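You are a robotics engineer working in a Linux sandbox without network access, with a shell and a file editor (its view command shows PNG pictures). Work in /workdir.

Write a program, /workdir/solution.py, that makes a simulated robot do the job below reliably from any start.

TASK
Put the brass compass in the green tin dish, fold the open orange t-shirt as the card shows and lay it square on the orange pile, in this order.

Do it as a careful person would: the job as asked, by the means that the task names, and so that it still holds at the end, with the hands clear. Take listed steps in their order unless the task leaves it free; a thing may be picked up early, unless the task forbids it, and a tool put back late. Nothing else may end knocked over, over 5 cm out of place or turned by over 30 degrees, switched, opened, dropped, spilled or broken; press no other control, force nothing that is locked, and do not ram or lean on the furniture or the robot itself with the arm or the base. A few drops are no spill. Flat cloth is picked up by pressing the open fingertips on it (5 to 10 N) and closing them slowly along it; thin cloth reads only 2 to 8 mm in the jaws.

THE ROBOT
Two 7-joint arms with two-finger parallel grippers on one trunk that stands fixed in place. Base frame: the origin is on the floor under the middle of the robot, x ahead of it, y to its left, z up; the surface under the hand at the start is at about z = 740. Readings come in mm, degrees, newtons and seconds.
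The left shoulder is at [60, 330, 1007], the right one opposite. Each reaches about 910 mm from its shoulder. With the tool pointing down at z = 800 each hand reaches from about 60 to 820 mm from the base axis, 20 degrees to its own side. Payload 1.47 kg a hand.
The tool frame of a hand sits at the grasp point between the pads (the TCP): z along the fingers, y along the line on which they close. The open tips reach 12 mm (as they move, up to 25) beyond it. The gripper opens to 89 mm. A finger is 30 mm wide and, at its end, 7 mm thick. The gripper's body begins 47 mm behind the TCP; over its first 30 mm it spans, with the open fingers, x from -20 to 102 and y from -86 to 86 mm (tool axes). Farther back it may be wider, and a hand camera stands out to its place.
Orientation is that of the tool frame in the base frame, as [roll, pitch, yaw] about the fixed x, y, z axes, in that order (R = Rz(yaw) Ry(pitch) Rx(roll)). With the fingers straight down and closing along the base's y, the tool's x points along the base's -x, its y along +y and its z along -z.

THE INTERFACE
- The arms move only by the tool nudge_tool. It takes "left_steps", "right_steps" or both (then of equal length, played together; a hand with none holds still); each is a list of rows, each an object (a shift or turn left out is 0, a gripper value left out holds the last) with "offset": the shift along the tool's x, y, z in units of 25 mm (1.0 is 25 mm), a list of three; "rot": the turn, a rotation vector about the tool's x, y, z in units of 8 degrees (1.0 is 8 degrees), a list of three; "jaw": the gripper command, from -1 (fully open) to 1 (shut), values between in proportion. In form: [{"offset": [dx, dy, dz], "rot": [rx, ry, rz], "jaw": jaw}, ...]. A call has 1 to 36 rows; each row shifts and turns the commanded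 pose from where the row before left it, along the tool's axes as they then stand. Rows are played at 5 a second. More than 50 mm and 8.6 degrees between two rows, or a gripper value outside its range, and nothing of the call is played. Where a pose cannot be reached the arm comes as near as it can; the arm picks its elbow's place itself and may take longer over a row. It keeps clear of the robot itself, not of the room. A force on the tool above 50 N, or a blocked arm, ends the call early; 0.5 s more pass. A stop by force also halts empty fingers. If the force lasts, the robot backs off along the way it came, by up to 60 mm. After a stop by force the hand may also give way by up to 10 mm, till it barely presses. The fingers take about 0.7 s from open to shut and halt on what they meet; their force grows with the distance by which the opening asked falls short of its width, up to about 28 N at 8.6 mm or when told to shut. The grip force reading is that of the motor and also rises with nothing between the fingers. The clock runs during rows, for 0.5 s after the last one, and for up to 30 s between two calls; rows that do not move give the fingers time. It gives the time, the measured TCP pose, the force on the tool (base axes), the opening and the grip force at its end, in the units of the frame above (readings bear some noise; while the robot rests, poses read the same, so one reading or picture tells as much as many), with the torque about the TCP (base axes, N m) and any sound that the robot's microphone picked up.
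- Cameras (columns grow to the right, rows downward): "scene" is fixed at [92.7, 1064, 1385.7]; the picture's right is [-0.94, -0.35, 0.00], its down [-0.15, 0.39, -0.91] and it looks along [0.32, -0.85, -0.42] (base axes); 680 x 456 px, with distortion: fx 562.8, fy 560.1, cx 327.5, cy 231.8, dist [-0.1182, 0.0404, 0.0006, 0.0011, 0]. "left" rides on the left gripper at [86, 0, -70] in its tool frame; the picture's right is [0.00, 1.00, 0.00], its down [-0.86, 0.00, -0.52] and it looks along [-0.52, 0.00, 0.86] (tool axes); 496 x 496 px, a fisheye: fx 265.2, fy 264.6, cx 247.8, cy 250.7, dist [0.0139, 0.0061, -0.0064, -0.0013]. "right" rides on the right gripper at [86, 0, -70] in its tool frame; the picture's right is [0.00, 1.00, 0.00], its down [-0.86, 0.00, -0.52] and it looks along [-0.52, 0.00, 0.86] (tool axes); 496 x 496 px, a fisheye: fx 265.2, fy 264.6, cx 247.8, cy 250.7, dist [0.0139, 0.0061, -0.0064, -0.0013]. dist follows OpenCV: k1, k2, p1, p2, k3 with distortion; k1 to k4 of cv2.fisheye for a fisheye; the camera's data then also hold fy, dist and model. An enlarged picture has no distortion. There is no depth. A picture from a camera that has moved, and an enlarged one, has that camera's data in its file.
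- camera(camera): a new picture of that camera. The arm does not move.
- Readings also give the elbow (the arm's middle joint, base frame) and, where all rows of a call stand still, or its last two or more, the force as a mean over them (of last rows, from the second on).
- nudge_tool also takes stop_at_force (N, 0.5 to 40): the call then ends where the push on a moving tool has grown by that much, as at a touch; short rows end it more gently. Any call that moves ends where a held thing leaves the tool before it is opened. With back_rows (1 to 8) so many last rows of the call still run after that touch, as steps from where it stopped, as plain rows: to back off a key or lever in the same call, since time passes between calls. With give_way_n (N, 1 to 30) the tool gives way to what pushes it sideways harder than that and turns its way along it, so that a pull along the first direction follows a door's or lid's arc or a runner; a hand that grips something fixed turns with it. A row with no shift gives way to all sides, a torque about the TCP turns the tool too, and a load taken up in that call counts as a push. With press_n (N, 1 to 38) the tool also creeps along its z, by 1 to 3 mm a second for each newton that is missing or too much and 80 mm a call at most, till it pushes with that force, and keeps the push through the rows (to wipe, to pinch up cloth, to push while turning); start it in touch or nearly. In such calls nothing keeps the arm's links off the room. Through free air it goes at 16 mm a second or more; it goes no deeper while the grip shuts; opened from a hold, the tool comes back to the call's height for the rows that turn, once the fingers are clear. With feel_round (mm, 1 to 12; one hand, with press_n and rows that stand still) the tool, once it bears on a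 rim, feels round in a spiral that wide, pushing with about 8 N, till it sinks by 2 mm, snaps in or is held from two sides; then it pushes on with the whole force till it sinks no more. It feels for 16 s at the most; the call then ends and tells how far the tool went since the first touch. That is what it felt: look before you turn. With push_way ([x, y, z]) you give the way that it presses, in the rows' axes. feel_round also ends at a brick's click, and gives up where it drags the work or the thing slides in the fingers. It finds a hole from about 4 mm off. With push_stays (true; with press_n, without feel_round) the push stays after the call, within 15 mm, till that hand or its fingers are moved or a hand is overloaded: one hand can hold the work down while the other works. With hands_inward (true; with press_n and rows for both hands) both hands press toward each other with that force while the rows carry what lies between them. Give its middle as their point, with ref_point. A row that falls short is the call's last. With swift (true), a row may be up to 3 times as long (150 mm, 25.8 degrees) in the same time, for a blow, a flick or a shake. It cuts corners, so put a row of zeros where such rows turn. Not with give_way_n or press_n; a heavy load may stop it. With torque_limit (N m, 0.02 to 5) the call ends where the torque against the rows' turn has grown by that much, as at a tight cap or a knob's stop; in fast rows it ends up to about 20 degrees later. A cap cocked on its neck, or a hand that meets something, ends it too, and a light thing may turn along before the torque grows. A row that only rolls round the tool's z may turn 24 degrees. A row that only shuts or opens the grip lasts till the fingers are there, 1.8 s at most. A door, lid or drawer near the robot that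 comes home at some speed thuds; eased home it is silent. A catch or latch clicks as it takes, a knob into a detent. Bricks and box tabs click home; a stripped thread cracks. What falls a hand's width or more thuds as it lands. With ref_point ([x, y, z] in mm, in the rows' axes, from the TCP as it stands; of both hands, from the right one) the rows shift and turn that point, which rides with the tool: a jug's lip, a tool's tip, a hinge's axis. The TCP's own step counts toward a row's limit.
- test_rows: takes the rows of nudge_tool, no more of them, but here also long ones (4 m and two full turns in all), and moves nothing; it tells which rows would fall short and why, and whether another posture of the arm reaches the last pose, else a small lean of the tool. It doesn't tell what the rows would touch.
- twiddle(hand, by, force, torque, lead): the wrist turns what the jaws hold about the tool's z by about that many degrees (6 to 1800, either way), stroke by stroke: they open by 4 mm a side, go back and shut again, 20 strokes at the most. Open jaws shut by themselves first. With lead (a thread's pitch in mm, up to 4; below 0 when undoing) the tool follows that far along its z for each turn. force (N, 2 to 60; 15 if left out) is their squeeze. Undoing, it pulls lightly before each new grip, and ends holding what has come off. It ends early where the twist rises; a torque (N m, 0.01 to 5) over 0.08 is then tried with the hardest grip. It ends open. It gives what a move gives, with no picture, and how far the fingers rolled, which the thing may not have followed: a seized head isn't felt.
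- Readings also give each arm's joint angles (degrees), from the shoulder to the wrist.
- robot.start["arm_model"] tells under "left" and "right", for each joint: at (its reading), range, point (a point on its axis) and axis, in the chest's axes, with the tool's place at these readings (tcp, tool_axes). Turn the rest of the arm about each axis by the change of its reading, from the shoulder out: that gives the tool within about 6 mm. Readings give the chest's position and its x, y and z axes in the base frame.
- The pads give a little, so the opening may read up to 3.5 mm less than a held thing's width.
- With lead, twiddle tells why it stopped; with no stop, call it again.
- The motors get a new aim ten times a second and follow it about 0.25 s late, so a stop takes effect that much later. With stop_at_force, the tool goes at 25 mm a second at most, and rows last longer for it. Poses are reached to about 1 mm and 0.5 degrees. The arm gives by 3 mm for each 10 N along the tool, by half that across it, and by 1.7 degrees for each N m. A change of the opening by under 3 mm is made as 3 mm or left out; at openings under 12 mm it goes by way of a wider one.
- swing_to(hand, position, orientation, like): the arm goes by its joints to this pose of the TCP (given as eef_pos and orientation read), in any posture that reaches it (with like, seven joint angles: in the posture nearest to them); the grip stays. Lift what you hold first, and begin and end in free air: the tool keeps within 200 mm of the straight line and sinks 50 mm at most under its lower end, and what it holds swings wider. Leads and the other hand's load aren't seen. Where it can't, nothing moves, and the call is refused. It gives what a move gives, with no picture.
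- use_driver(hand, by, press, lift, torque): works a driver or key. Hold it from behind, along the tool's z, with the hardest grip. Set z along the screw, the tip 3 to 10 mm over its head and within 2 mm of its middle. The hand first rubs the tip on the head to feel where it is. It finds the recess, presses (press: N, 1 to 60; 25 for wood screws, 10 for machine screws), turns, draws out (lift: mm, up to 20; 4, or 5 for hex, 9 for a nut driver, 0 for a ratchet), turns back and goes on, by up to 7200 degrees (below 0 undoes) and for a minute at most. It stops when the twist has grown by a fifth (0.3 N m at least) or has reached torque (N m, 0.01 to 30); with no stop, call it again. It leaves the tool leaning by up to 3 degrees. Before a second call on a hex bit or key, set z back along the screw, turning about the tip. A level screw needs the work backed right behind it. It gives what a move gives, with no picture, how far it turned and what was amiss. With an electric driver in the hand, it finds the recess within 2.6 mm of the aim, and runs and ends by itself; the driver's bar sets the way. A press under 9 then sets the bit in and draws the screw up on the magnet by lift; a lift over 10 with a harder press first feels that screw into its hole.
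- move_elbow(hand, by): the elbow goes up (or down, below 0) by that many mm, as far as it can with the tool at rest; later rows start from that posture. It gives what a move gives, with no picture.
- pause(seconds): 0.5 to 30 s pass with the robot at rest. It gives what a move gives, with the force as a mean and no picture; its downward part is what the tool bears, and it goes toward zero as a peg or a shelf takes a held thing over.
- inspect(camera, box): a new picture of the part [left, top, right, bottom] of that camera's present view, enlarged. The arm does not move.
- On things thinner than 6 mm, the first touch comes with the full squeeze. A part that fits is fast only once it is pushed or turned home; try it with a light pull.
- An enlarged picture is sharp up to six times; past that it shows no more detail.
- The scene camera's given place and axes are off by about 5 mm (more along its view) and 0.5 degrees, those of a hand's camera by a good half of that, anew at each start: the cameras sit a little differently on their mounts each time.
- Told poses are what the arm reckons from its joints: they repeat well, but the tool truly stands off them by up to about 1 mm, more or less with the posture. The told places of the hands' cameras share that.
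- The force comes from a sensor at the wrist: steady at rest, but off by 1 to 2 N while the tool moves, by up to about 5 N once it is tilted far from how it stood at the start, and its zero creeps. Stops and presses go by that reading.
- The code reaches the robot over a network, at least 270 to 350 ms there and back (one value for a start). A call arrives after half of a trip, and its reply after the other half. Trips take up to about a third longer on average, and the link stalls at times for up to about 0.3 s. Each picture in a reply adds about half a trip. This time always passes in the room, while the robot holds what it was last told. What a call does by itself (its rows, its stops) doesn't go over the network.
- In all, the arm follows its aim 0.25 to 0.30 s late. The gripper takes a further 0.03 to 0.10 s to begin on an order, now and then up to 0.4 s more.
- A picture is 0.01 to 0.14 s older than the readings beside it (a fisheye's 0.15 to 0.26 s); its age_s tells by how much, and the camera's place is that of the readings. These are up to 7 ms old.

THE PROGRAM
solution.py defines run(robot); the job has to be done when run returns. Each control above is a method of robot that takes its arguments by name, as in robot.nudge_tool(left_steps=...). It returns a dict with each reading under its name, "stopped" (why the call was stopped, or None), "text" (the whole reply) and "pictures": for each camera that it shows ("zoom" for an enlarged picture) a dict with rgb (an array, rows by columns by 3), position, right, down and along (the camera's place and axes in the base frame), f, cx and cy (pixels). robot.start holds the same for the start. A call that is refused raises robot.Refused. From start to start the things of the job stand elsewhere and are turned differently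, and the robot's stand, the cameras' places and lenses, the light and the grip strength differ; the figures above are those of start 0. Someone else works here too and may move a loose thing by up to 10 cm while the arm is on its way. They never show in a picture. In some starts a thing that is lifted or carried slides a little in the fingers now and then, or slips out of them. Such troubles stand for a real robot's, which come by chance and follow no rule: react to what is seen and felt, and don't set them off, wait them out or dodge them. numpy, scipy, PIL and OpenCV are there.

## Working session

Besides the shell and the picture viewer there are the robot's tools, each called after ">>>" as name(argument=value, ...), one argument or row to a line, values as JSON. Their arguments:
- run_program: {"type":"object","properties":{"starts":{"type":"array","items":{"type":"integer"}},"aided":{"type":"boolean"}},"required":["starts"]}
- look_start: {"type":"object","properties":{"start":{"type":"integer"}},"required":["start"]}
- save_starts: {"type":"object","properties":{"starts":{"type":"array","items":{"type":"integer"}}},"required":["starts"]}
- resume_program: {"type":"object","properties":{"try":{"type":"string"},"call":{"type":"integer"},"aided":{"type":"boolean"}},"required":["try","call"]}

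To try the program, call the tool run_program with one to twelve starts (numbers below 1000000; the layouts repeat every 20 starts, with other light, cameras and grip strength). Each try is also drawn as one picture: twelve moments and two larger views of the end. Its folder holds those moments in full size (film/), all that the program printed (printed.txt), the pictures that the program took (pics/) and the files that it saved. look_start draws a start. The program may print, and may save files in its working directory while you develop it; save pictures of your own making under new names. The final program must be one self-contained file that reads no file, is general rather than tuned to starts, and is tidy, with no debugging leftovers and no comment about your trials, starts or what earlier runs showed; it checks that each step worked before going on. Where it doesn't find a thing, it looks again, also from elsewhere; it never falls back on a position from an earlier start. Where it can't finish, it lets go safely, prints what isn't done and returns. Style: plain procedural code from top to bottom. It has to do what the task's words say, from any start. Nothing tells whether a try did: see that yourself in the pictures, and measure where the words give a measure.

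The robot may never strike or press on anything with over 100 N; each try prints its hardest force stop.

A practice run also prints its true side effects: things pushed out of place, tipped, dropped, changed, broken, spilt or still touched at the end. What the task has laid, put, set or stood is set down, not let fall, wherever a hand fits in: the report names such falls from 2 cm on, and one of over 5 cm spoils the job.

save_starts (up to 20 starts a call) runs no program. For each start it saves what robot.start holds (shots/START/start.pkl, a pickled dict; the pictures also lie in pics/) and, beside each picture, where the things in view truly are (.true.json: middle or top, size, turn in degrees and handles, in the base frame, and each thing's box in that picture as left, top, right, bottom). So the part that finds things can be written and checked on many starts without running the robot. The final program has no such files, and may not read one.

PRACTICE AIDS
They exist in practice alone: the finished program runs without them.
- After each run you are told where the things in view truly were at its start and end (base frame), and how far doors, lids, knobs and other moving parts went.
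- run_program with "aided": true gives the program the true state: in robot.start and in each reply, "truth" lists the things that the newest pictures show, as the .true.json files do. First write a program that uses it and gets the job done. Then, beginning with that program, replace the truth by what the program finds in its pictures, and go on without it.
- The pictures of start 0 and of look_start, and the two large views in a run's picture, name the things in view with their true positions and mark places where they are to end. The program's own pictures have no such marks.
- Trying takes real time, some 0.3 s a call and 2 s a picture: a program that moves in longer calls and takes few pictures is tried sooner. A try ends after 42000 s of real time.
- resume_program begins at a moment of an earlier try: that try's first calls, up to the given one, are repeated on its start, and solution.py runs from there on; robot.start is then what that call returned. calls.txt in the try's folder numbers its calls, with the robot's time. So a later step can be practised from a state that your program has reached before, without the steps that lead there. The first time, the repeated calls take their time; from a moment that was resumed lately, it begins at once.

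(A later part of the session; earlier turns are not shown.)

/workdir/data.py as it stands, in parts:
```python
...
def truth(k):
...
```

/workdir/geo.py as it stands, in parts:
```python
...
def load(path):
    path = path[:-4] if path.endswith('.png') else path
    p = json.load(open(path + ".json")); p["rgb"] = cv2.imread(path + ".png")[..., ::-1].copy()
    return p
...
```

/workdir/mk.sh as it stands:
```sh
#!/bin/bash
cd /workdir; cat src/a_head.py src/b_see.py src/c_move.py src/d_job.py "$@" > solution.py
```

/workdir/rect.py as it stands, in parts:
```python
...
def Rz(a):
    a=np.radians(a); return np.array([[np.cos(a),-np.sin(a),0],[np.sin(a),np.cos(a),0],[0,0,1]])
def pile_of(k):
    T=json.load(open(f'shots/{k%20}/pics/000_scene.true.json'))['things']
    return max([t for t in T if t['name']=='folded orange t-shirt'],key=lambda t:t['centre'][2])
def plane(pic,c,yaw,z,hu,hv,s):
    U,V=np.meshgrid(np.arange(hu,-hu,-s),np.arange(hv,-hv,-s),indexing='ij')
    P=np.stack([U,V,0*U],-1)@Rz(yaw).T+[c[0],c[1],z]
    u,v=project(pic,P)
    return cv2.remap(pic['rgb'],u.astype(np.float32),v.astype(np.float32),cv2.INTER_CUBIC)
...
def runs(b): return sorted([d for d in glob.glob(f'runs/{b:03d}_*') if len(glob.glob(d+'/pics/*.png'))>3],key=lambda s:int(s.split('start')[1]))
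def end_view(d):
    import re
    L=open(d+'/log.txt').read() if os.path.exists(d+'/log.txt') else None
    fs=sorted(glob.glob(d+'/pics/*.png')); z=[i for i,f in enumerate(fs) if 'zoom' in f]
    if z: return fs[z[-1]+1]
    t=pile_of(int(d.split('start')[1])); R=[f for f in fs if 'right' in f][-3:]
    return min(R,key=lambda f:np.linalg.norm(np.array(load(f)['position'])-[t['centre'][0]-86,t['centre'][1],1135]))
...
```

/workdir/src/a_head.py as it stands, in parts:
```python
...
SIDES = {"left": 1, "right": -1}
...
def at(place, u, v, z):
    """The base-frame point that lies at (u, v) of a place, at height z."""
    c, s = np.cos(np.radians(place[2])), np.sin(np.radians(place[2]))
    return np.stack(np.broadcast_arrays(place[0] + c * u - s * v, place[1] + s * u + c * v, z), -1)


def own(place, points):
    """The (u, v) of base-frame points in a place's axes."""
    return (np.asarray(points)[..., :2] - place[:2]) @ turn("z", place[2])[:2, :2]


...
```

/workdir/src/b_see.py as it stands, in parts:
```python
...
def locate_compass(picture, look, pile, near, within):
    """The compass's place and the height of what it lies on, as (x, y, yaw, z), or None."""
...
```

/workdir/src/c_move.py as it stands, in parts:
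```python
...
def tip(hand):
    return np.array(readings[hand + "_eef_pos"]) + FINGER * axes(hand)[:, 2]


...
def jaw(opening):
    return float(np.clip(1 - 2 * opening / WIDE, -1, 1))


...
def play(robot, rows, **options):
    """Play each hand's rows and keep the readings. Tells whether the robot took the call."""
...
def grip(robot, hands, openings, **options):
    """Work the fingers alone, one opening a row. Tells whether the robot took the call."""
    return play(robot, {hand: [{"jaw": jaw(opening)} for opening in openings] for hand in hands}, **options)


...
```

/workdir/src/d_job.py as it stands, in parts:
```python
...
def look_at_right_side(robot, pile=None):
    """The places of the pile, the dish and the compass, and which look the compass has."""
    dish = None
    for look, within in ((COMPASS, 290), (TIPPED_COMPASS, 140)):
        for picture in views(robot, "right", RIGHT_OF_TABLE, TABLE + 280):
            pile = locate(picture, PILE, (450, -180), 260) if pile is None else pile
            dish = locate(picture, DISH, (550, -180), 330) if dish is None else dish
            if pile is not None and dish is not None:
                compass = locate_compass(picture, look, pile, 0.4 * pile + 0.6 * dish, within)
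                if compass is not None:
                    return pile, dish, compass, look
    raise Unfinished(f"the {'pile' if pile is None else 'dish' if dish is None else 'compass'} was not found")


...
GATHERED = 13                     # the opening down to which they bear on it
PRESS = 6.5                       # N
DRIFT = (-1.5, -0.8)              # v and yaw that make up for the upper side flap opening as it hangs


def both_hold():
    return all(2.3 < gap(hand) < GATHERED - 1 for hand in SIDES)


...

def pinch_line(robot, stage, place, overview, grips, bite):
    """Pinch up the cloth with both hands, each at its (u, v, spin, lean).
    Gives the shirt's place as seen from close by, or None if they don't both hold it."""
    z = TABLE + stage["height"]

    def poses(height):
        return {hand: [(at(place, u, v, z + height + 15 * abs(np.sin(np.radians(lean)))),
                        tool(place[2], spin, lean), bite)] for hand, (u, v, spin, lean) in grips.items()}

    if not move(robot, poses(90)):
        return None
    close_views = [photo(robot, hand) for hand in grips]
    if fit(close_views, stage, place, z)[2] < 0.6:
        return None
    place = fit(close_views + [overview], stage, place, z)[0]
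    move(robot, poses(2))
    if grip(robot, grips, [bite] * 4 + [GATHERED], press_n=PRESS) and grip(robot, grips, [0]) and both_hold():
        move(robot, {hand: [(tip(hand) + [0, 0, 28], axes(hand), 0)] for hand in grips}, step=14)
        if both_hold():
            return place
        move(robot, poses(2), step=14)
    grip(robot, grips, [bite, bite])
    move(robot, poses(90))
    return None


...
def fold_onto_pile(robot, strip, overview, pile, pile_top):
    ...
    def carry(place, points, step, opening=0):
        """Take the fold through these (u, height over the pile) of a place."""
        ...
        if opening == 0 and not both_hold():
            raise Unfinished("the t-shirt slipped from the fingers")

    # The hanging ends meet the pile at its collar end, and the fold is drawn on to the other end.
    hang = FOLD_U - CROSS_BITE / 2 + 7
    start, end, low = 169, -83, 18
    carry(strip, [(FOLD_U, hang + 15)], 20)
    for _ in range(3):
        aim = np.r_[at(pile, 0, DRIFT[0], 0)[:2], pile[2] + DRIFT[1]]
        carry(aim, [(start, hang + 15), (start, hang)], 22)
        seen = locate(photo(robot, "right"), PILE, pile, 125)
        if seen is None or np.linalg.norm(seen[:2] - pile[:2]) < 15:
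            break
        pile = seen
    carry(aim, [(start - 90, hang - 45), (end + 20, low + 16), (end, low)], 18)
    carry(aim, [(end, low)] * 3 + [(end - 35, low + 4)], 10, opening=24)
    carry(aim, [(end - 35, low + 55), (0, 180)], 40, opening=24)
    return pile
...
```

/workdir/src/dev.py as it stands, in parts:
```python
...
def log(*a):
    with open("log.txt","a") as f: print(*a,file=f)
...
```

View /workdir/view/b.jpg

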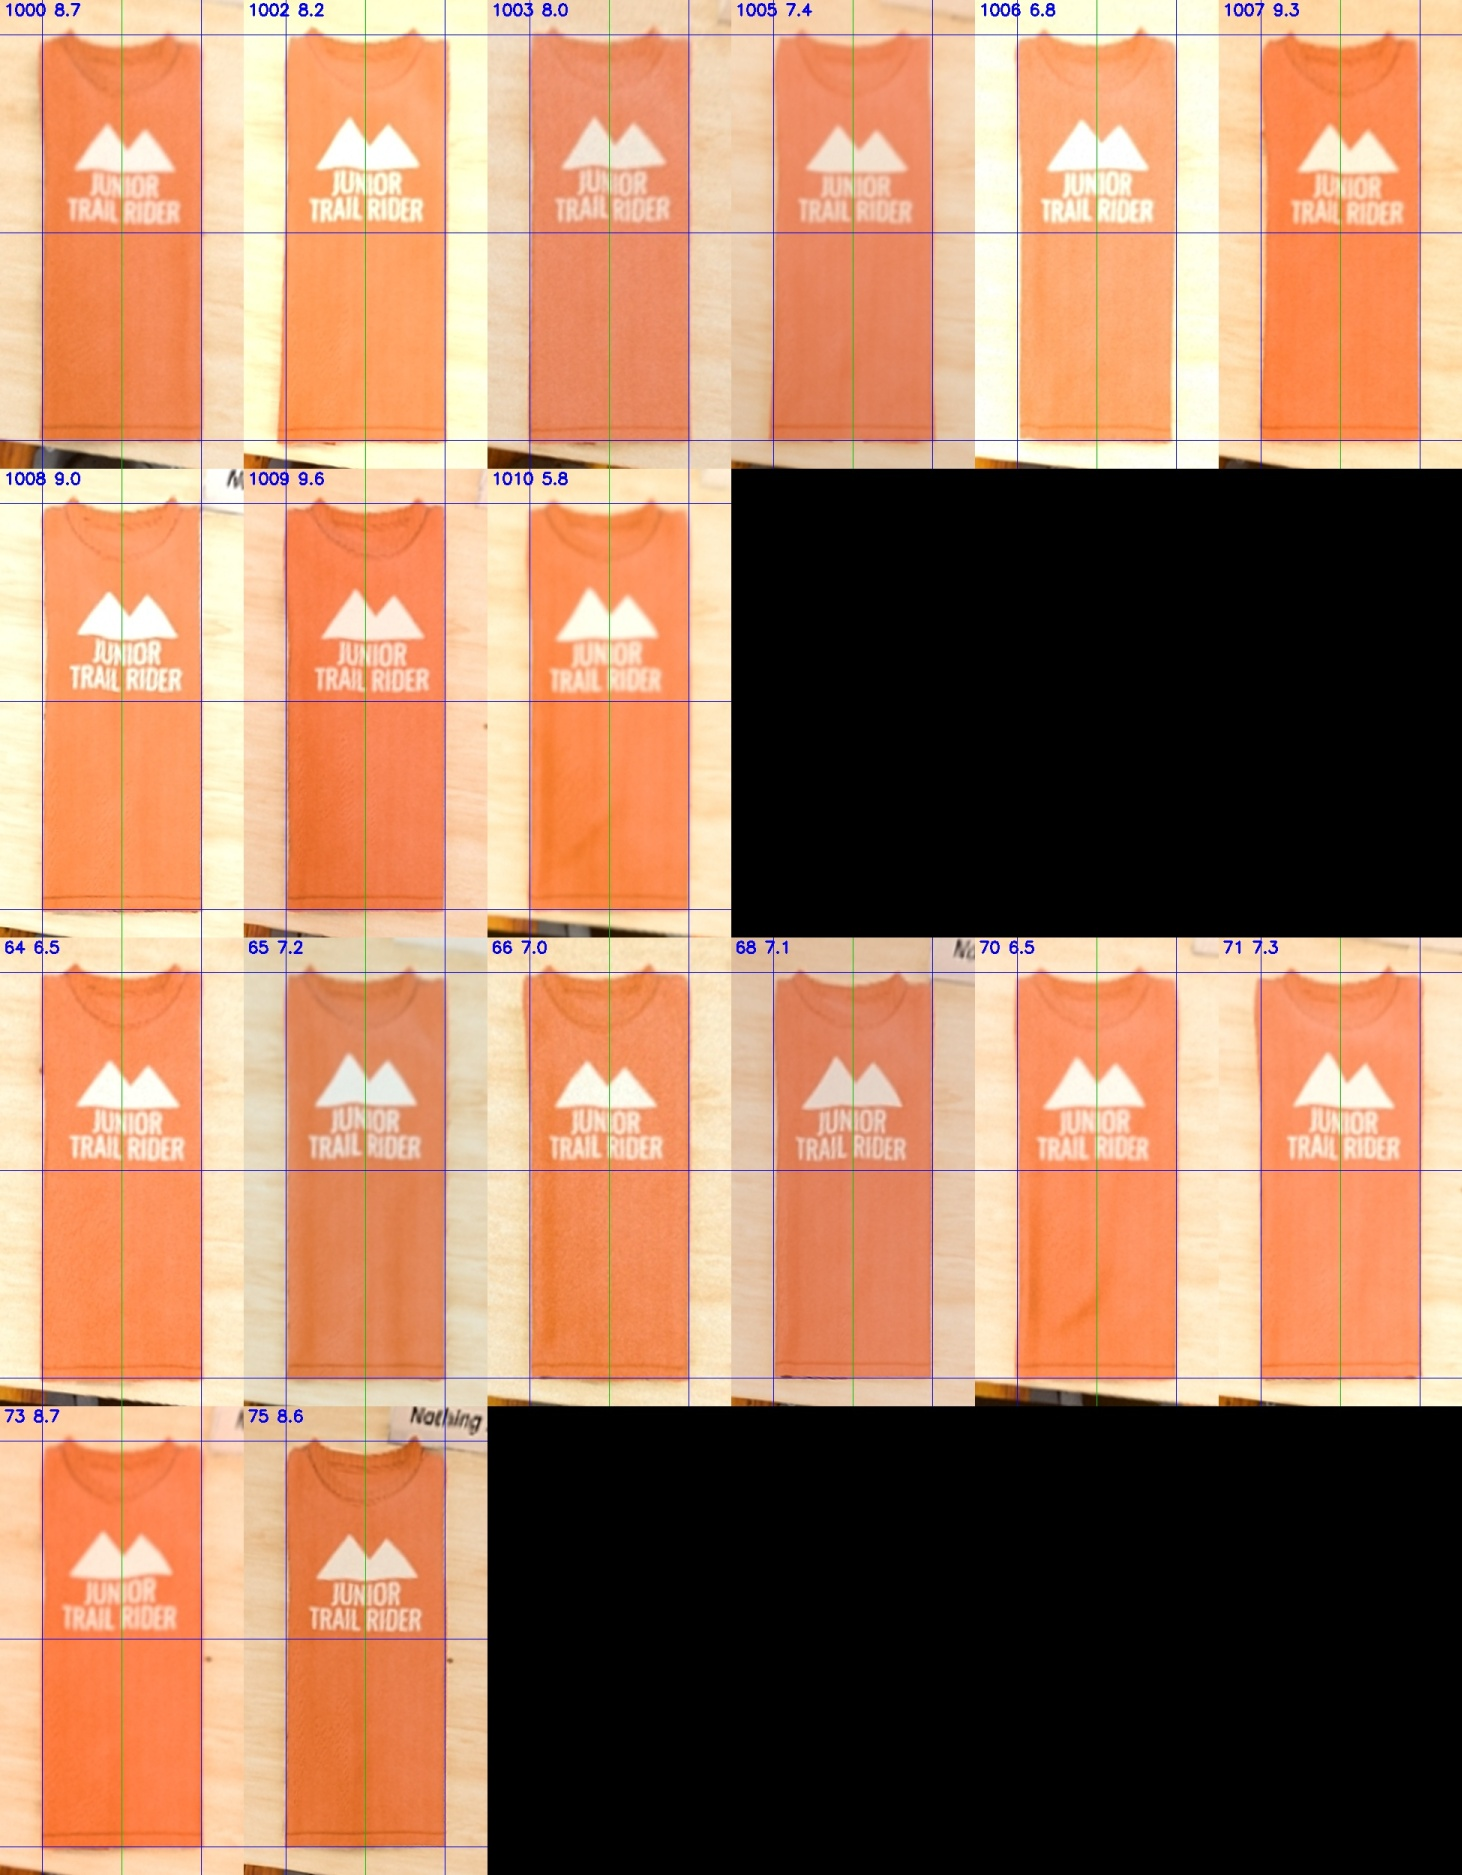

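```bash
cd /workdir; python - <<'E'
p='src/d_job.py'; s=open(p).read()
s=s.replace('''DRIFT = (-1.5, -0.8)              # v and yaw that make up for the upper side flap opening as it hangs
''','')
s=s.replace('''        aim = np.r_[at(pile, 0, DRIFT[0], 0)[:2], pile[2] + DRIFT[1]]
''','').replace('carry(aim,','carry(pile,')
s=s.replace('''            if pile is not None and dish is not None:
                compass = locate_compass(picture, look, pile, 0.4 * pile + 0.6 * dish, within)
                if compass is not None:
''','''            if pile is None or dish is None:
                continue
            for near, reach in ((dish, 35), (0.4 * pile + 0.6 * dish, within)):
                compass = locate_compass(picture, look, pile, near, reach)
                if compass is not None:
''')
s=s.replace('''    if grip(robot, grips, [bite] * 4 + [GATHERED], press_n=PRESS) and grip(robot, grips, [0]) and both_hold():
''','''    if gather(robot, bite) and both_hold():
''')
s=s.replace('''def pinch_line(''','''def gather(robot, bite):
    return grip(robot, SIDES, [bite] * 4 + [0], press_n=PRESS)


def pinch_line(''')
open(p,'w').write(s)
E
cat > exp/v5.py <<'E'
_move=move
SNAP={"n":0}
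def tlog(robot,tag,F):
    t=robot.truth.get("orange t-shirt")
    if t: P=np.array(t["own_corners"]+[t["neck"]]+[tip("left"),tip("right")]); log("  ",tag,np.round(np.c_[own(F,P),P[:,2]]).astype(int).tolist())
_loc2=locate
def variant(robot,k):
    global gather,locate
    m=k%4; log("VARIANT","ABCE"[m])
    def g(robot,bite):
        P=[{"jaw":jaw(bite)}]*4
        if m==0: return play(robot,{h:P+[{"jaw":1,"offset":[0.004*(-1)**i,0,0]} for i in range(5)] for h in SIDES},press_n=PRESS)
        if m==1: return play(robot,{h:P+[{"jaw":1,"rot":[0,0,0.06*(-1)**i],"offset":[0.024*(-1)**i,0,0]} for i in range(4)] for h in SIDES},press_n=PRESS)
        if m==2: return play(robot,{h:P+[{"jaw":jaw(3)}]*2 for h in SIDES},press_n=PRESS)
        return play(robot,{h:P for h in SIDES},press_n=PRESS) and play(robot,{h:[{"jaw":1,"offset":[0,0,-0.012]}]*4 for h in SIDES})
    gather=g
    def l(picture,thing,near,within,*a):
        import sys
        if sys._getframe(1).f_code.co_name=="fold_onto_pile": tlog(robot,"HANG",near)
        return _loc2(picture,thing,near,within,*a)
    locate=l
E
./mk.sh src/dev.py exp/v5.py; python t2.py 2>&1 | tail -3
```

```text
xcompT found 51 not 1.0
  mean [ 2.69 -3.15  0.23  1.    0.97  0.4   0.4 ] sd [7.   7.66 1.42] 
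  min [-13.12 -16.6   -3.42   1.     0.78   0.31   0.31] max [16.11 16.3   4.81  1.    1.    0.5   0.46]
```

>>> run_program(
  starts=[76,77,78,79,80,81,82,83,84,85,86,87],
  aided=true,
)

```text
start 76: the program ran to its end; ended at 175 s after 75 calls; force stops 0; side effects: none; picture: runs/017_start76/film.png
truly, at the start (base frame, mm): brass compass middle [388.0, -222.0, 791.0], turned -63.0 degrees; compass dish top [609.0, -144.0, 744.0], turned -98.0 degrees; orange t-shirt middle [471.0, 216.0, 742.0], its own corners (two of the hem, then the upper outer ends) [[221.0, 353.0, 742.0], [262.0, 22.0, 742.0], [616.0, -21.0, 743.0], [554.0, 480.0, 743.0]], the middle of its top edge [672.0, 240.0, 742.0], 100% lying open; folded orange t-shirt middle [393.0, -226.0, 771.0], turned -87.0 degrees; folded orange t-shirt middle [404.0, -221.0, 750.0], turned -90.0 degrees; green tin dish middle [609.0, -144.0, 750.0], turned -98.0 degrees; folding card middle [788.0, -77.0, 873.0], turned -87.0 degrees
truly, at the end (base frame, mm): brass compass middle [609.0, -140.0, 753.0], turned -71.0 degrees; compass dish top [609.0, -144.0, 744.0], turned -98.0 degrees; orange t-shirt middle [385.0, -223.0, 793.0], its own corners (two of the hem, then the upper outer ends) [[485.0, -183.0, 792.0], [497.0, -251.0, 792.0], [426.0, -165.0, 792.0], [431.0, -261.0, 795.0]], the middle of its top edge [494.0, -216.0, 789.0], 28% lying open; folded orange t-shirt middle [393.0, -226.0, 771.0], turned -87.0 degrees; folded orange t-shirt middle [404.0, -221.0, 750.0], turned -90.0 degrees; green tin dish middle [609.0, -144.0, 750.0], turned -98.0 degrees
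Done: the compass is in the dish and the folded t-shirt lies on the pile.

start 77: the program ran to its end; ended at 165 s after 75 calls; force stops 0; side effects: none; picture: runs/017_start77/film.png
truly, at the start (base frame, mm): brass compass middle [338.0, -149.0, 791.0], turned -63.0 degrees; compass dish top [570.0, -192.0, 744.0], turned -78.0 degrees; orange t-shirt middle [471.0, 266.0, 742.0], its own corners (two of the hem, then the upper outer ends) [[221.0, 403.0, 742.0], [261.0, 72.0, 742.0], [616.0, 29.0, 743.0], [554.0, 530.0, 743.0]], the middle of its top edge [672.0, 291.0, 742.0], 100% lying open; folded orange t-shirt middle [343.0, -154.0, 771.0], turned -87.0 degrees; folded orange t-shirt middle [354.0, -148.0, 750.0], turned -89.0 degrees; green tin dish middle [570.0, -192.0, 750.0], turned -78.0 degrees
truly, at the end (base frame, mm): brass compass middle [570.0, -194.0, 753.0], turned -51.0 degrees; compass dish top [570.0, -192.0, 744.0], turned -78.0 degrees; orange t-shirt middle [348.0, -157.0, 793.0], its own corners (two of the hem, then the upper outer ends) [[456.0, -112.0, 790.0], [467.0, -221.0, 793.0], [389.0, -131.0, 789.0], [410.0, -192.0, 790.0]], the middle of its top edge [449.0, -153.0, 789.0], 29% lying open; folded orange t-shirt middle [343.0, -154.0, 771.0], turned -87.0 degrees; folded orange t-shirt middle [354.0, -148.0, 750.0], turned -89.0 degrees; green tin dish middle [570.0, -192.0, 750.0], turned -78.0 degrees; folding card middle [784.0, -101.0, 873.0], turned -92.0 degrees
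Done: the compass is in the dish and the folded t-shirt lies on the pile.

start 78: the program ran to its end; ended at 161 s after 75 calls; force stops 0; side effects: none; picture: runs/017_start78/film.png
truly, at the start (base frame, mm): brass compass middle [426.0, -194.0, 791.0], turned -72.0 degrees; compass dish top [647.0, -200.0, 744.0], turned -102.0 degrees; orange t-shirt middle [521.0, 166.0, 742.0], its own corners (two of the hem, then the upper outer ends) [[271.0, 303.0, 742.0], [312.0, -28.0, 742.0], [666.0, -71.0, 743.0], [604.0, 431.0, 743.0]], the middle of its top edge [722.0, 191.0, 742.0], 100% lying open; folded orange t-shirt middle [431.0, -200.0, 771.0], turned -96.0 degrees; folded orange t-shirt middle [441.0, -202.0, 750.0], turned -99.0 degrees; green tin dish middle [647.0, -200.0, 750.0], turned -102.0 degrees; folding card middle [842.0, -181.0, 873.0], turned -88.0 degrees
truly, at the end (base frame, mm): brass compass middle [644.0, -200.0, 753.0], turned -84.0 degrees; compass dish top [647.0, -200.0, 744.0], turned -102.0 degrees; orange t-shirt middle [430.0, -192.0, 794.0], its own corners (two of the hem, then the upper outer ends) [[546.0, -152.0, 788.0], [532.0, -233.0, 790.0], [487.0, -173.0, 789.0], [492.0, -231.0, 798.0]], the middle of its top edge [533.0, -204.0, 789.0], 28% lying open; folded orange t-shirt middle [431.0, -200.0, 771.0], turned -96.0 degrees; folded orange t-shirt middle [441.0, -203.0, 750.0], turned -99.0 degrees; green tin dish middle [647.0, -200.0, 750.0], turned -102.0 degrees
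Done: the compass is in the dish and the folded t-shirt lies on the pile.

start 79: the program ran to its end; ended at 173 s after 78 calls; force stops 0; side effects: none; picture: runs/017_start79/film.png
truly, at the start (base frame, mm): brass compass middle [378.0, -155.0, 791.0], turned -56.0 degrees; compass dish top [594.0, -264.0, 744.0], turned -96.0 degrees; orange t-shirt middle [471.0, 216.0, 742.0], its own corners (two of the hem, then the upper outer ends) [[221.0, 353.0, 742.0], [262.0, 22.0, 742.0], [616.0, -21.0, 743.0], [554.0, 480.0, 743.0]], the middle of its top edge [672.0, 241.0, 742.0], 100% lying open; folded orange t-shirt middle [383.0, -159.0, 771.0], turned -80.0 degrees; folded orange t-shirt middle [394.0, -147.0, 750.0], turned -82.0 degrees; green tin dish middle [594.0, -264.0, 750.0], turned -96.0 degrees; folding card middle [787.0, -142.0, 873.0], turned -88.0 degrees
truly, at the end (base frame, mm): brass compass middle [595.0, -263.0, 753.0], turned -62.0 degrees; compass dish top [594.0, -264.0, 744.0], turned -96.0 degrees; orange t-shirt middle [380.0, -152.0, 794.0], its own corners (two of the hem, then the upper outer ends) [[475.0, -89.0, 788.0], [487.0, -165.0, 794.0], [411.0, -116.0, 796.0], [441.0, -171.0, 795.0]], the middle of its top edge [485.0, -129.0, 787.0], 28% lying open; folded orange t-shirt middle [383.0, -159.0, 771.0], turned -80.0 degrees; folded orange t-shirt middle [394.0, -147.0, 750.0], turned -82.0 degrees; green tin dish middle [594.0, -264.0, 750.0], turned -96.0 degrees; folding card middle [787.0, -142.0, 873.0], turned -88.0 degrees
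Done: the compass is in the dish and the folded t-shirt lies on the pile.

start 80: the program ran to its end; ended at 173 s after 75 calls; force stops 0; side effects: none; picture: runs/017_start80/film.png
truly, at the start (base frame, mm): brass compass middle [410.0, -119.0, 791.0], turned -60.0 degrees; compass dish top [671.0, -208.0, 744.0], turned -109.0 degrees; orange t-shirt middle [503.0, 269.0, 742.0], its own corners (two of the hem, then the upper outer ends) [[253.0, 406.0, 742.0], [293.0, 76.0, 742.0], [647.0, 32.0, 743.0], [586.0, 533.0, 743.0]], the middle of its top edge [704.0, 293.0, 742.0], 100% lying open; folded orange t-shirt middle [415.0, -123.0, 771.0], turned -83.0 degrees; folded orange t-shirt middle [427.0, -115.0, 750.0], turned -86.0 degrees; green tin dish middle [671.0, -208.0, 750.0], turned -109.0 degrees
truly, at the end (base frame, mm): brass compass middle [671.0, -208.0, 753.0], turned -78.0 degrees; compass dish top [671.0, -208.0, 744.0], turned -109.0 degrees; orange t-shirt middle [417.0, -117.0, 793.0], its own corners (two of the hem, then the upper outer ends) [[517.0, -65.0, 789.0], [528.0, -146.0, 793.0], [463.0, -75.0, 793.0], [478.0, -158.0, 796.0]], the middle of its top edge [523.0, -95.0, 790.0], 28% lying open; folded orange t-shirt middle [415.0, -124.0, 771.0], turned -83.0 degrees; folded orange t-shirt middle [427.0, -115.0, 750.0], turned -86.0 degrees; green tin dish middle [671.0, -208.0, 750.0], turned -109.0 degrees
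Done: the compass is in the dish and the folded t-shirt lies on the pile.

start 81: the program ran to its end; ended at 154 s after 75 calls; force stops 0; side effects: none; picture: runs/017_start81/film.png
truly, at the start (base frame, mm): brass compass middle [354.0, -209.0, 791.0], turned -58.0 degrees; compass dish top [596.0, -239.0, 744.0], turned -113.0 degrees; orange t-shirt middle [471.0, 166.0, 742.0], its own corners (two of the hem, then the upper outer ends) [[221.0, 303.0, 742.0], [262.0, -28.0, 742.0], [616.0, -71.0, 743.0], [554.0, 430.0, 743.0]], the middle of its top edge [672.0, 191.0, 742.0], 100% lying open; folded orange t-shirt middle [359.0, -213.0, 771.0], turned -82.0 degrees; folded orange t-shirt middle [371.0, -202.0, 750.0], turned -84.0 degrees; green tin dish middle [596.0, -239.0, 750.0], turned -113.0 degrees
truly, at the end (base frame, mm): brass compass middle [595.0, -241.0, 753.0], turned -81.0 degrees; compass dish top [596.0, -239.0, 744.0], turned -113.0 degrees; orange t-shirt middle [359.0, -213.0, 794.0], its own corners (two of the hem, then the upper outer ends) [[458.0, -162.0, 788.0], [471.0, -239.0, 793.0], [404.0, -167.0, 791.0], [414.0, -235.0, 794.0]], the middle of its top edge [462.0, -187.0, 790.0], 28% lying open; folded orange t-shirt middle [359.0, -213.0, 771.0], turned -82.0 degrees; folded orange t-shirt middle [371.0, -203.0, 750.0], turned -84.0 degrees; green tin dish middle [596.0, -239.0, 750.0], turned -113.0 degrees; folding card middle [785.0, -140.0, 873.0], turned -92.0 degrees
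Done: the compass is in the dish and the folded t-shirt lies on the pile.

start 82: the program ran to its end; ended at 161 s after 75 calls; force stops 0; side effects: none; picture: runs/017_start82/film.png
truly, at the start (base frame, mm): brass compass middle [425.0, -266.0, 791.0], turned -44.0 degrees; compass dish top [649.0, -274.0, 744.0], turned -80.0 degrees; orange t-shirt middle [512.0, 180.0, 742.0], its own corners (two of the hem, then the upper outer ends) [[262.0, 317.0, 742.0], [303.0, -14.0, 742.0], [657.0, -56.0, 743.0], [595.0, 444.0, 743.0]], the middle of its top edge [713.0, 205.0, 742.0], 100% lying open; folded orange t-shirt middle [431.0, -269.0, 771.0], turned -68.0 degrees; folded orange t-shirt middle [439.0, -261.0, 750.0], turned -70.0 degrees; green tin dish middle [649.0, -274.0, 750.0], turned -80.0 degrees
truly, at the end (base frame, mm): brass compass middle [650.0, -280.0, 753.0], turned -33.0 degrees; compass dish top [649.0, -274.0, 744.0], turned -80.0 degrees; orange t-shirt middle [431.0, -265.0, 793.0], its own corners (two of the hem, then the upper outer ends) [[510.0, -169.0, 788.0], [547.0, -258.0, 791.0], [468.0, -239.0, 786.0], [468.0, -281.0, 795.0]], the middle of its top edge [527.0, -224.0, 788.0], 29% lying open; folded orange t-shirt middle [431.0, -269.0, 771.0], turned -68.0 degrees; folded orange t-shirt middle [439.0, -261.0, 750.0], turned -70.0 degrees; green tin dish middle [649.0, -274.0, 750.0], turned -80.0 degrees
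Done: the compass is in the dish and the folded t-shirt lies on the pile.

start 83: the program ran to its end; ended at 184 s after 78 calls; force stops 0; side effects: none; picture: runs/017_start83/film.png
truly, at the start (base frame, mm): brass compass middle [445.0, -240.0, 791.0], turned -65.0 degrees; compass dish top [684.0, -304.0, 744.0], turned -92.0 degrees; orange t-shirt middle [553.0, 149.0, 742.0], its own corners (two of the hem, then the upper outer ends) [[304.0, 287.0, 742.0], [343.0, -43.0, 742.0], [696.0, -88.0, 743.0], [637.0, 413.0, 743.0]], the middle of its top edge [754.0, 173.0, 742.0], 100% lying open; green tin dish middle [684.0, -304.0, 750.0], turned -92.0 degrees; folded orange t-shirt middle [450.0, -244.0, 771.0], turned -88.0 degrees; folded orange t-shirt middle [460.0, -240.0, 750.0], turned -91.0 degrees; folding card middle [889.0, -173.0, 873.0], turned -87.0 degrees
truly, at the end (base frame, mm): brass compass middle [681.0, -302.0, 753.0], turned -66.0 degrees; compass dish top [684.0, -304.0, 744.0], turned -92.0 degrees; orange t-shirt middle [447.0, -241.0, 795.0], its own corners (two of the hem, then the upper outer ends) [[540.0, -213.0, 796.0], [559.0, -274.0, 794.0], [489.0, -207.0, 791.0], [494.0, -292.0, 797.0]], the middle of its top edge [556.0, -234.0, 790.0], 26% lying open; folded orange t-shirt middle [450.0, -244.0, 771.0], turned -88.0 degrees; folded orange t-shirt middle [460.0, -240.0, 750.0], turned -91.0 degrees; green tin dish middle [684.0, -304.0, 750.0], turned -92.0 degrees
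Done: the compass is in the dish and the folded t-shirt lies on the pile.

start 84: the program ran to its end; ended at 167 s after 75 calls; force stops 0; side effects: none; picture: runs/017_start84/film.png
truly, at the start (base frame, mm): brass compass middle [378.0, -116.0, 791.0], turned -68.0 degrees; compass dish top [597.0, -225.0, 744.0], turned -96.0 degrees; orange t-shirt middle [455.0, 203.0, 742.0], its own corners (two of the hem, then the upper outer ends) [[206.0, 342.0, 742.0], [244.0, 11.0, 742.0], [597.0, -35.0, 743.0], [541.0, 466.0, 743.0]], the middle of its top edge [657.0, 225.0, 742.0], 100% lying open; folded orange t-shirt middle [383.0, -121.0, 771.0], turned -92.0 degrees; folded orange t-shirt middle [393.0, -119.0, 750.0], turned -94.0 degrees; green tin dish middle [597.0, -225.0, 750.0], turned -96.0 degrees; folding card middle [785.0, -140.0, 873.0], turned -95.0 degrees
truly, at the end (base frame, mm): brass compass middle [596.0, -227.0, 753.0], turned -73.0 degrees; compass dish top [597.0, -225.0, 744.0], turned -96.0 degrees; orange t-shirt middle [386.0, -118.0, 793.0], its own corners (two of the hem, then the upper outer ends) [[492.0, -80.0, 789.0], [495.0, -157.0, 790.0], [441.0, -85.0, 791.0], [438.0, -159.0, 795.0]], the middle of its top edge [490.0, -120.0, 789.0], 28% lying open; folded orange t-shirt middle [383.0, -121.0, 771.0], turned -92.0 degrees; folded orange t-shirt middle [393.0, -119.0, 750.0], turned -94.0 degrees; green tin dish middle [597.0, -225.0, 750.0], turned -96.0 degrees; folding card middle [785.0, -140.0, 873.0], turned -95.0 degrees
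Done: the compass is in the dish and the folded t-shirt lies on the pile.

start 85: the program ran to its end; ended at 155 s after 75 calls; force stops 0; side effects: none; picture: runs/017_start85/film.png
truly, at the start (base frame, mm): brass compass middle [394.0, -259.0, 791.0], turned -59.0 degrees; compass dish top [669.0, -198.0, 744.0], turned -97.0 degrees; orange t-shirt middle [521.0, 166.0, 742.0], its own corners (two of the hem, then the upper outer ends) [[271.0, 303.0, 742.0], [312.0, -28.0, 742.0], [666.0, -71.0, 743.0], [604.0, 431.0, 743.0]], the middle of its top edge [722.0, 191.0, 742.0], 100% lying open; folded orange t-shirt middle [399.0, -263.0, 771.0], turned -83.0 degrees; folded orange t-shirt middle [411.0, -254.0, 750.0], turned -86.0 degrees; green tin dish middle [669.0, -198.0, 750.0], turned -97.0 degrees
truly, at the end (base frame, mm): brass compass middle [671.0, -194.0, 753.0], turned -66.0 degrees; compass dish top [669.0, -198.0, 744.0], turned -97.0 degrees; orange t-shirt middle [393.0, -262.0, 794.0], its own corners (two of the hem, then the upper outer ends) [[497.0, -198.0, 790.0], [512.0, -283.0, 797.0], [427.0, -235.0, 794.0], [456.0, -285.0, 799.0]], the middle of its top edge [495.0, -262.0, 792.0], 28% lying open; folded orange t-shirt middle [399.0, -263.0, 771.0], turned -83.0 degrees; folded orange t-shirt middle [411.0, -254.0, 750.0], turned -86.0 degrees; green tin dish middle [669.0, -198.0, 750.0], turned -97.0 degrees
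Done: the compass is in the dish and the folded t-shirt lies on the pile.

start 86: the program ran to its end; ended at 157 s after 75 calls; force stops 0; side effects: none; picture: runs/017_start86/film.png
truly, at the start (base frame, mm): brass compass middle [380.0, -146.0, 791.0], turned -69.0 degrees; compass dish top [597.0, -192.0, 744.0], turned -101.0 degrees; orange t-shirt middle [471.0, 216.0, 742.0], its own corners (two of the hem, then the upper outer ends) [[221.0, 353.0, 742.0], [262.0, 22.0, 742.0], [616.0, -21.0, 743.0], [554.0, 480.0, 743.0]], the middle of its top edge [672.0, 240.0, 742.0], 100% lying open; folded orange t-shirt middle [384.0, -151.0, 771.0], turned -93.0 degrees; folded orange t-shirt middle [394.0, -150.0, 750.0], turned -95.0 degrees; green tin dish middle [597.0, -192.0, 750.0], turned -101.0 degrees; folding card middle [771.0, -163.0, 873.0], turned -90.0 degrees
truly, at the end (base frame, mm): brass compass middle [597.0, -195.0, 753.0], turned -80.0 degrees; compass dish top [597.0, -192.0, 744.0], turned -101.0 degrees; orange t-shirt middle [382.0, -145.0, 794.0], its own corners (two of the hem, then the upper outer ends) [[499.0, -114.0, 796.0], [499.0, -178.0, 797.0], [415.0, -96.0, 792.0], [405.0, -187.0, 794.0]], the middle of its top edge [485.0, -156.0, 798.0], 27% lying open; folded orange t-shirt middle [384.0, -151.0, 771.0], turned -93.0 degrees; folded orange t-shirt middle [394.0, -150.0, 750.0], turned -95.0 degrees; green tin dish middle [597.0, -192.0, 750.0], turned -101.0 degrees; folding card middle [771.0, -163.0, 873.0], turned -90.0 degrees
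Done: the compass is in the dish and the folded t-shirt lies on the pile.

start 87: the program ran to its end; ended at 181 s after 78 calls; force stops 0; side effects: none; picture: runs/017_start87/film.png
truly, at the start (base frame, mm): brass compass middle [398.0, -258.0, 791.0], turned -60.0 degrees; compass dish top [628.0, -244.0, 744.0], turned -96.0 degrees; orange t-shirt middle [521.0, 166.0, 742.0], its own corners (two of the hem, then the upper outer ends) [[271.0, 303.0, 742.0], [312.0, -28.0, 742.0], [666.0, -71.0, 743.0], [604.0, 431.0, 743.0]], the middle of its top edge [722.0, 191.0, 742.0], 100% lying open; folded orange t-shirt middle [403.0, -262.0, 771.0], turned -84.0 degrees; folded orange t-shirt middle [415.0, -254.0, 750.0], turned -86.0 degrees; green tin dish middle [628.0, -244.0, 750.0], turned -96.0 degrees
truly, at the end (base frame, mm): brass compass middle [628.0, -249.0, 753.0], turned -66.0 degrees; compass dish top [628.0, -244.0, 744.0], turned -96.0 degrees; orange t-shirt middle [401.0, -267.0, 795.0], its own corners (two of the hem, then the upper outer ends) [[493.0, -232.0, 796.0], [513.0, -300.0, 788.0], [439.0, -228.0, 790.0], [448.0, -312.0, 795.0]], the middle of its top edge [509.0, -253.0, 789.0], 26% lying open; folded orange t-shirt middle [403.0, -262.0, 771.0], turned -84.0 degrees; folded orange t-shirt middle [415.0, -254.0, 750.0], turned -86.0 degrees; green tin dish middle [628.0, -244.0, 750.0], turned -96.0 degrees
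Done: the compass is in the dish and the folded t-shirt lies on the pile.
```

```bash
cd /workdir; python meas.py 17 2>/dev/null; python rect.py 17 0; python - <<'E'
import re,glob
for d in sorted(glob.glob('runs/017*'),key=lambda d:re.search('VARIANT (.)',open(d+'/log.txt').read())[1]):
    L=open(d+'/log.txt').read(); pt=0; out=[]
    for l in L.split('\n'):
        m=re.match(r'(\d+) (\S+) t=(\S+) real=(\d+).*gap (\S+) g (\d+).*gap (\S+) g (\d+)',l)
        if m:
            if m[2].endswith('/g'): out.append('%.1fs %s/%s %s/%s'%(float(m[3])-pt,*m.groups()[4:]))
            pt=float(m[3])
    print(d[-2:],re.search('VARIANT (.)',L)[1],' | '.join(out))
E
```

```text
start  L80  R80   L0   R0 L-80 R-80 Wcol Wfol farL farR farM nrL  nrR  pr_u pr_v  ang  top
  76  108  -89   98  -84   90  -82  198  172  106  106   98 -114 -112  -52    1  2.5  813 A
  77  104 -111   90 -106   86  -94  215  180  106  118  107 -112 -113  -50    3 -2.0  814 B
  78  112  -95   98  -89   86  -84  208  170  110  108  100 -108 -110  -48    5  0.8  815 C
  79  117  -86   99  -84   88  -82  202  170  113  108  102 -107 -107  -44    7  0.8  815 E
  80  108  -97   94  -90   87  -86  205  172  119  108  109 -108 -112  -42    8  0.8  810 A
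  81  108 -100   94  -98   83  -94  208  177  108  102   98 -117 -120  -50    2  2.2  813 B
  82  104  -98   97  -92   86  -84  202  170  114  112  104 -105 -104  -40   -1 -1.2  815 C
  83   98  -89   90  -82   86  -79  186  165  105  104  100 -108 -108  -43    2  1.2  814 E
  84  101 -104   93  -96   84  -86  204  170  106  105  101 -110 -111  -48   -0  0.2  813 A
  85  105  -97   96  -92   86  -86  202  172   99  108   98 -114 -114  -55   -5 -3.2  816 B
  86   92  -92   87  -86   83  -82  184  166  108  109  106 -103 -104  -48   -1 -2.5  816 C
  87   92 -104   84  -96   83  -91  196  174   98  102   98 -118 -118  -51   -9  0.0  815 E
mean  104  -97   93  -92   86  -86  201  171  108  107  102 -110 -111  -48    1 -0.0  814
sd    7.3  7.0  4.5  6.5  2.0  4.7  8.5  4.1  5.6  4.1  3.8  4.4  4.8  4.3  4.5  1.8  1.6
76 A 7.6s 6.7/3 5.5/4 | 7.4s 5.5/5 4.1/28 | 7.4s 7.5/14 7.5/15
80 A 2.9s 3.4/28 4.2/28 | 7.5s 5.3/6 5.7/6 | 7.6s 7.6/14 7.2/12
84 A 3.0s 3.2/27 4.1/27 | 7.5s 6.0/3 4.8/4 | 7.4s 6.4/22 7.1/9
81 B 2.4s 6.5/3 5.4/3 | 2.4s 5.1/4 4.1/22 | 2.4s 7.1/16 7.1/10
77 B 2.7s 5.2/3 4.8/6 | 2.5s 6.4/3 6.4/3 | 2.5s 7.6/11 7.6/15
85 B 2.4s 4.0/5 4.0/27 | 2.5s 4.8/7 3.2/13 | 2.4s 7.2/10 7.6/14
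82 C 3.6s 3.3/28 5.0/6 | 2.5s 5.0/6 5.0/4 | 3.3s 6.9/20 5.9/18
86 C 3.3s 5.0/4 5.0/5 | 3.4s 4.3/5 4.3/6 | 4.0s 7.3/16 7.6/16
78 C 3.5s 4.5/5 4.8/7 | 3.4s 4.5/7 4.8/9 | 3.8s 6.7/20 6.4/12
83 E 1.7s 33.9/1 33.9/1 | 6.5s 6.1/5 4.0/28 | 1.6s 33.9/1 33.9/0 | 6.5s 4.8/3 5.6/4 | 1.7s 49.9/0 49.9/1 | 6.5s 7.2/24 8.0/11
87 E 1.7s 34.6/0 33.5/0 | 2.9s 4.0/28 4.0/28 | 1.9s 33.8/0 33.5/0 | 6.4s 6.1/4 5.0/5 | 1.7s 50.0/1 50.8/1 | 6.5s 7.2/20 7.6/11
79 E 1.7s 34.6/1 33.5/0 | 6.5s 6.1/4 6.1/3 | 1.7s 34.6/1 33.5/0 | 6.9s 6.1/5 3.6/27 | 1.7s 50.0/0 50.0/0 | 6.5s 6.8/13 7.6/16
```

View /workdir/view/a.jpg

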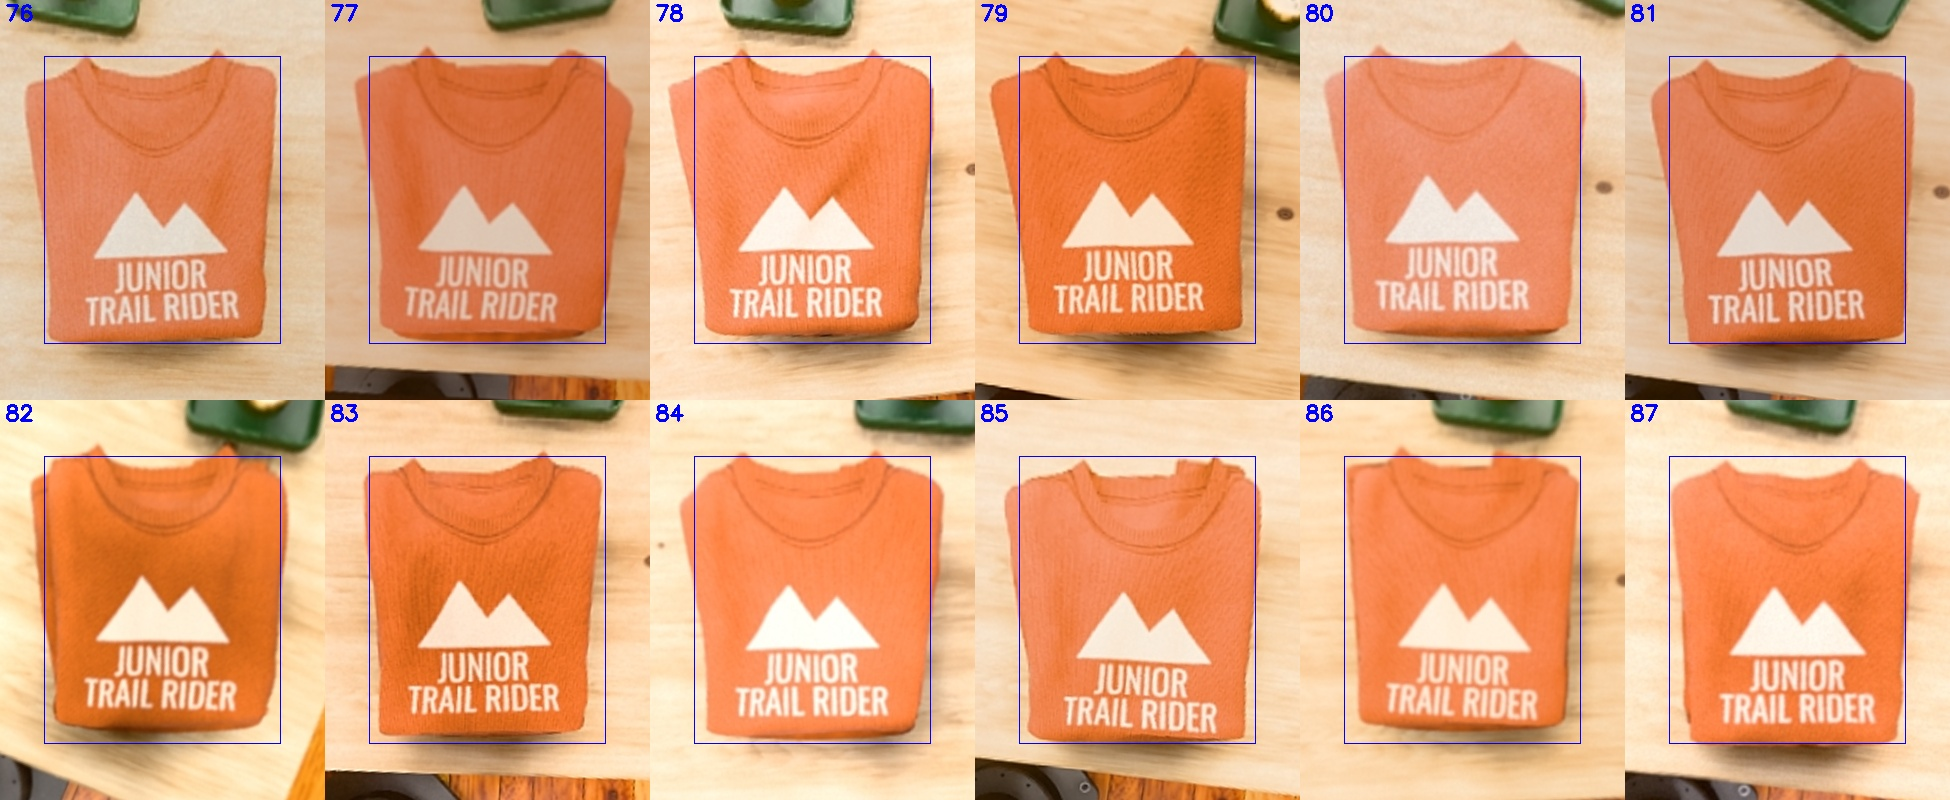

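```bash
cd /workdir; cat > fl.py <<'E'
import sys,re,warnings; warnings.simplefilter('ignore')
from rect import *
def blob(im,core_box):
    im=im.astype(float); o=im[...,1]/(im[...,0]+1); core=np.median(o[core_box]); bg=np.median(np.r_[o[200:500,:12].ravel(),o[200:500,-12:].ravel()])
    m=((o<(core+min(max(bg,core+.2),.9))/2)&(im[...,0]>70)).astype(np.uint8); m=cv2.morphologyEx(m,cv2.MORPH_OPEN,np.ones((7,7)))
    n,lab,st,_=cv2.connectedComponentsWithStats(m); return (lab==np.bincount(lab[core_box].ravel()).argmax())
def one(d):
    k=int(d.split('start')[1]); t=pile_of(k); L=open(d+'/log.txt').read()
    if 'PILE' not in L: return
    s=.5; F=blob(plane(load(end_view(d)),t['centre'],t['yaw']+90,797,170,135,s),np.s_[280:400,130:160])
    def row(u): j=np.nonzero(F[int((170-u)/s)])[0]; return (135-j.min()*s,135-j.max()*s) if len(j) else (0,0)
    R=np.array([row(u) for u in range(-80,100,4)]); 
    p=np.array(re.findall(r'locate t-shirt with its sides in \[(.*?)\]',L)[-1].split(),float)
    ov=[f for f in sorted(glob.glob(d+'/pics/*_left.png')) if load(f)['position'][2]>1140 and abs(load(f)['position'][1]-210)<15 and not os.path.basename(f).startswith('000')]
    G=blob(plane(load(ov[-1]),np.r_[p[:2],0]+Rz(p[2])@[220,0,0],p[2],747,230,110,s),np.s_[600:700,150:250])
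    W=[G[int((450-u)/s)].nonzero()[0] for u in (30,215,400)]; W=[(w.max()-w.min())*s for w in W]
    c=re.findall(r'shirt t-shirt with its sides in top \S+ corners (.*?) neck',L); c=np.array(eval(c[-1]))[:,1] if c else [np.nan]*4
    var=re.findall(r'VARIANT (.*)',L)
    return [k,R[:,0].max(),R[:,1].min(),R[:,0].max()-R[:,1].min(),R[0,0]-R[0,1],R[:,0].max()-R[0,0],R[0,1]-R[:,1].min(),*W,*c],var[0] if var else ''
print('   k    L    R Wmax Wfol  flL  flR | strip hem mid col | hemL hemR slv1 slv2')
for b in sys.argv[1:]:
    A=[r for r in map(one,runs(int(b))) if r]
    for r,v in sorted(A,key=lambda a:a[1]): print(' '.join('%4.0f'%x for x in r),v)
    print('b%s med'%b,' '.join('%4.0f'%x for x in np.nanmedian([r for r,_ in A],0)[1:]))
E
python fl.py 13 14 15 16 17; cat exp/v2.py
```

```text
   k    L    R Wmax Wfol  flL  flR | strip hem mid col | hemL hemR slv1 slv2
  40  110  -92  202  179   21    2  176  175  176  nan  nan  nan  nan 
  41  108  -94  202  182   20    0  177  176  176  nan  nan  nan  nan 
  42  104  -95  198  167   18   14  173  170  168  nan  nan  nan  nan 
  43  106  -96  202  173   18   12  172  171  172  nan  nan  nan  nan 
  44  100  -96  196  178   12    6  176  175  172  nan  nan  nan  nan 
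  45   98 -104  201  179   14    8  174  174  179  nan  nan  nan  nan 
  46  110  -99  209  180   22    7  174  172  174  nan  nan  nan  nan 
  47   98  -88  187  177    7    3  179  178  182  nan  nan  nan  nan 
  48   98  -94  193  173   15    5  169  173  174  nan  nan  nan  nan 
  49  102  -92  194  173   14    8  174  172  172  nan  nan  nan  nan 
  50  100  -90  190  176   12    2  184  177  172  nan  nan  nan  nan 
  51   94  -88  182  172    6    4  172  171  170  nan  nan  nan  nan 
b13 med  102  -94  197  177   14    6  174  174  173  nan  nan  nan  nan
def variant(robot,k):
    global CROSS_BITE,CROSS_GRIPS,CROSS_SWEEP,CROSS_OVER
    if k in (2,3): CROSS_BITE=40
    if k in (4,5): CROSS_BITE=60
    if k in (6,7): CROSS_GRIPS={"left":(62,270),"right":(-62,90)}
    if k in (10,11): CROSS_SWEEP=5Traceback (most recent call last):
  File "/workdir/fl.py", line 22, in <module>
    A=[r for r in map(one,runs(int(b))) if r]
                  ~~~^^^^^^^^^^^^^^^^^^
  File "/workdir/fl.py", line 10, in one
    s=.5; F=blob(plane(load(end_view(d)),t['centre'],t['yaw']+90,797,170,135,s),np.s_[280:400,130:160])
                            ~~~~~~~~^^^
  File "/workdir/rect.py", line 21, in end_view
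    if z: return fs[z[-1]+1]
                 ~~^^^^^^^^^
IndexError: list index out of range
```

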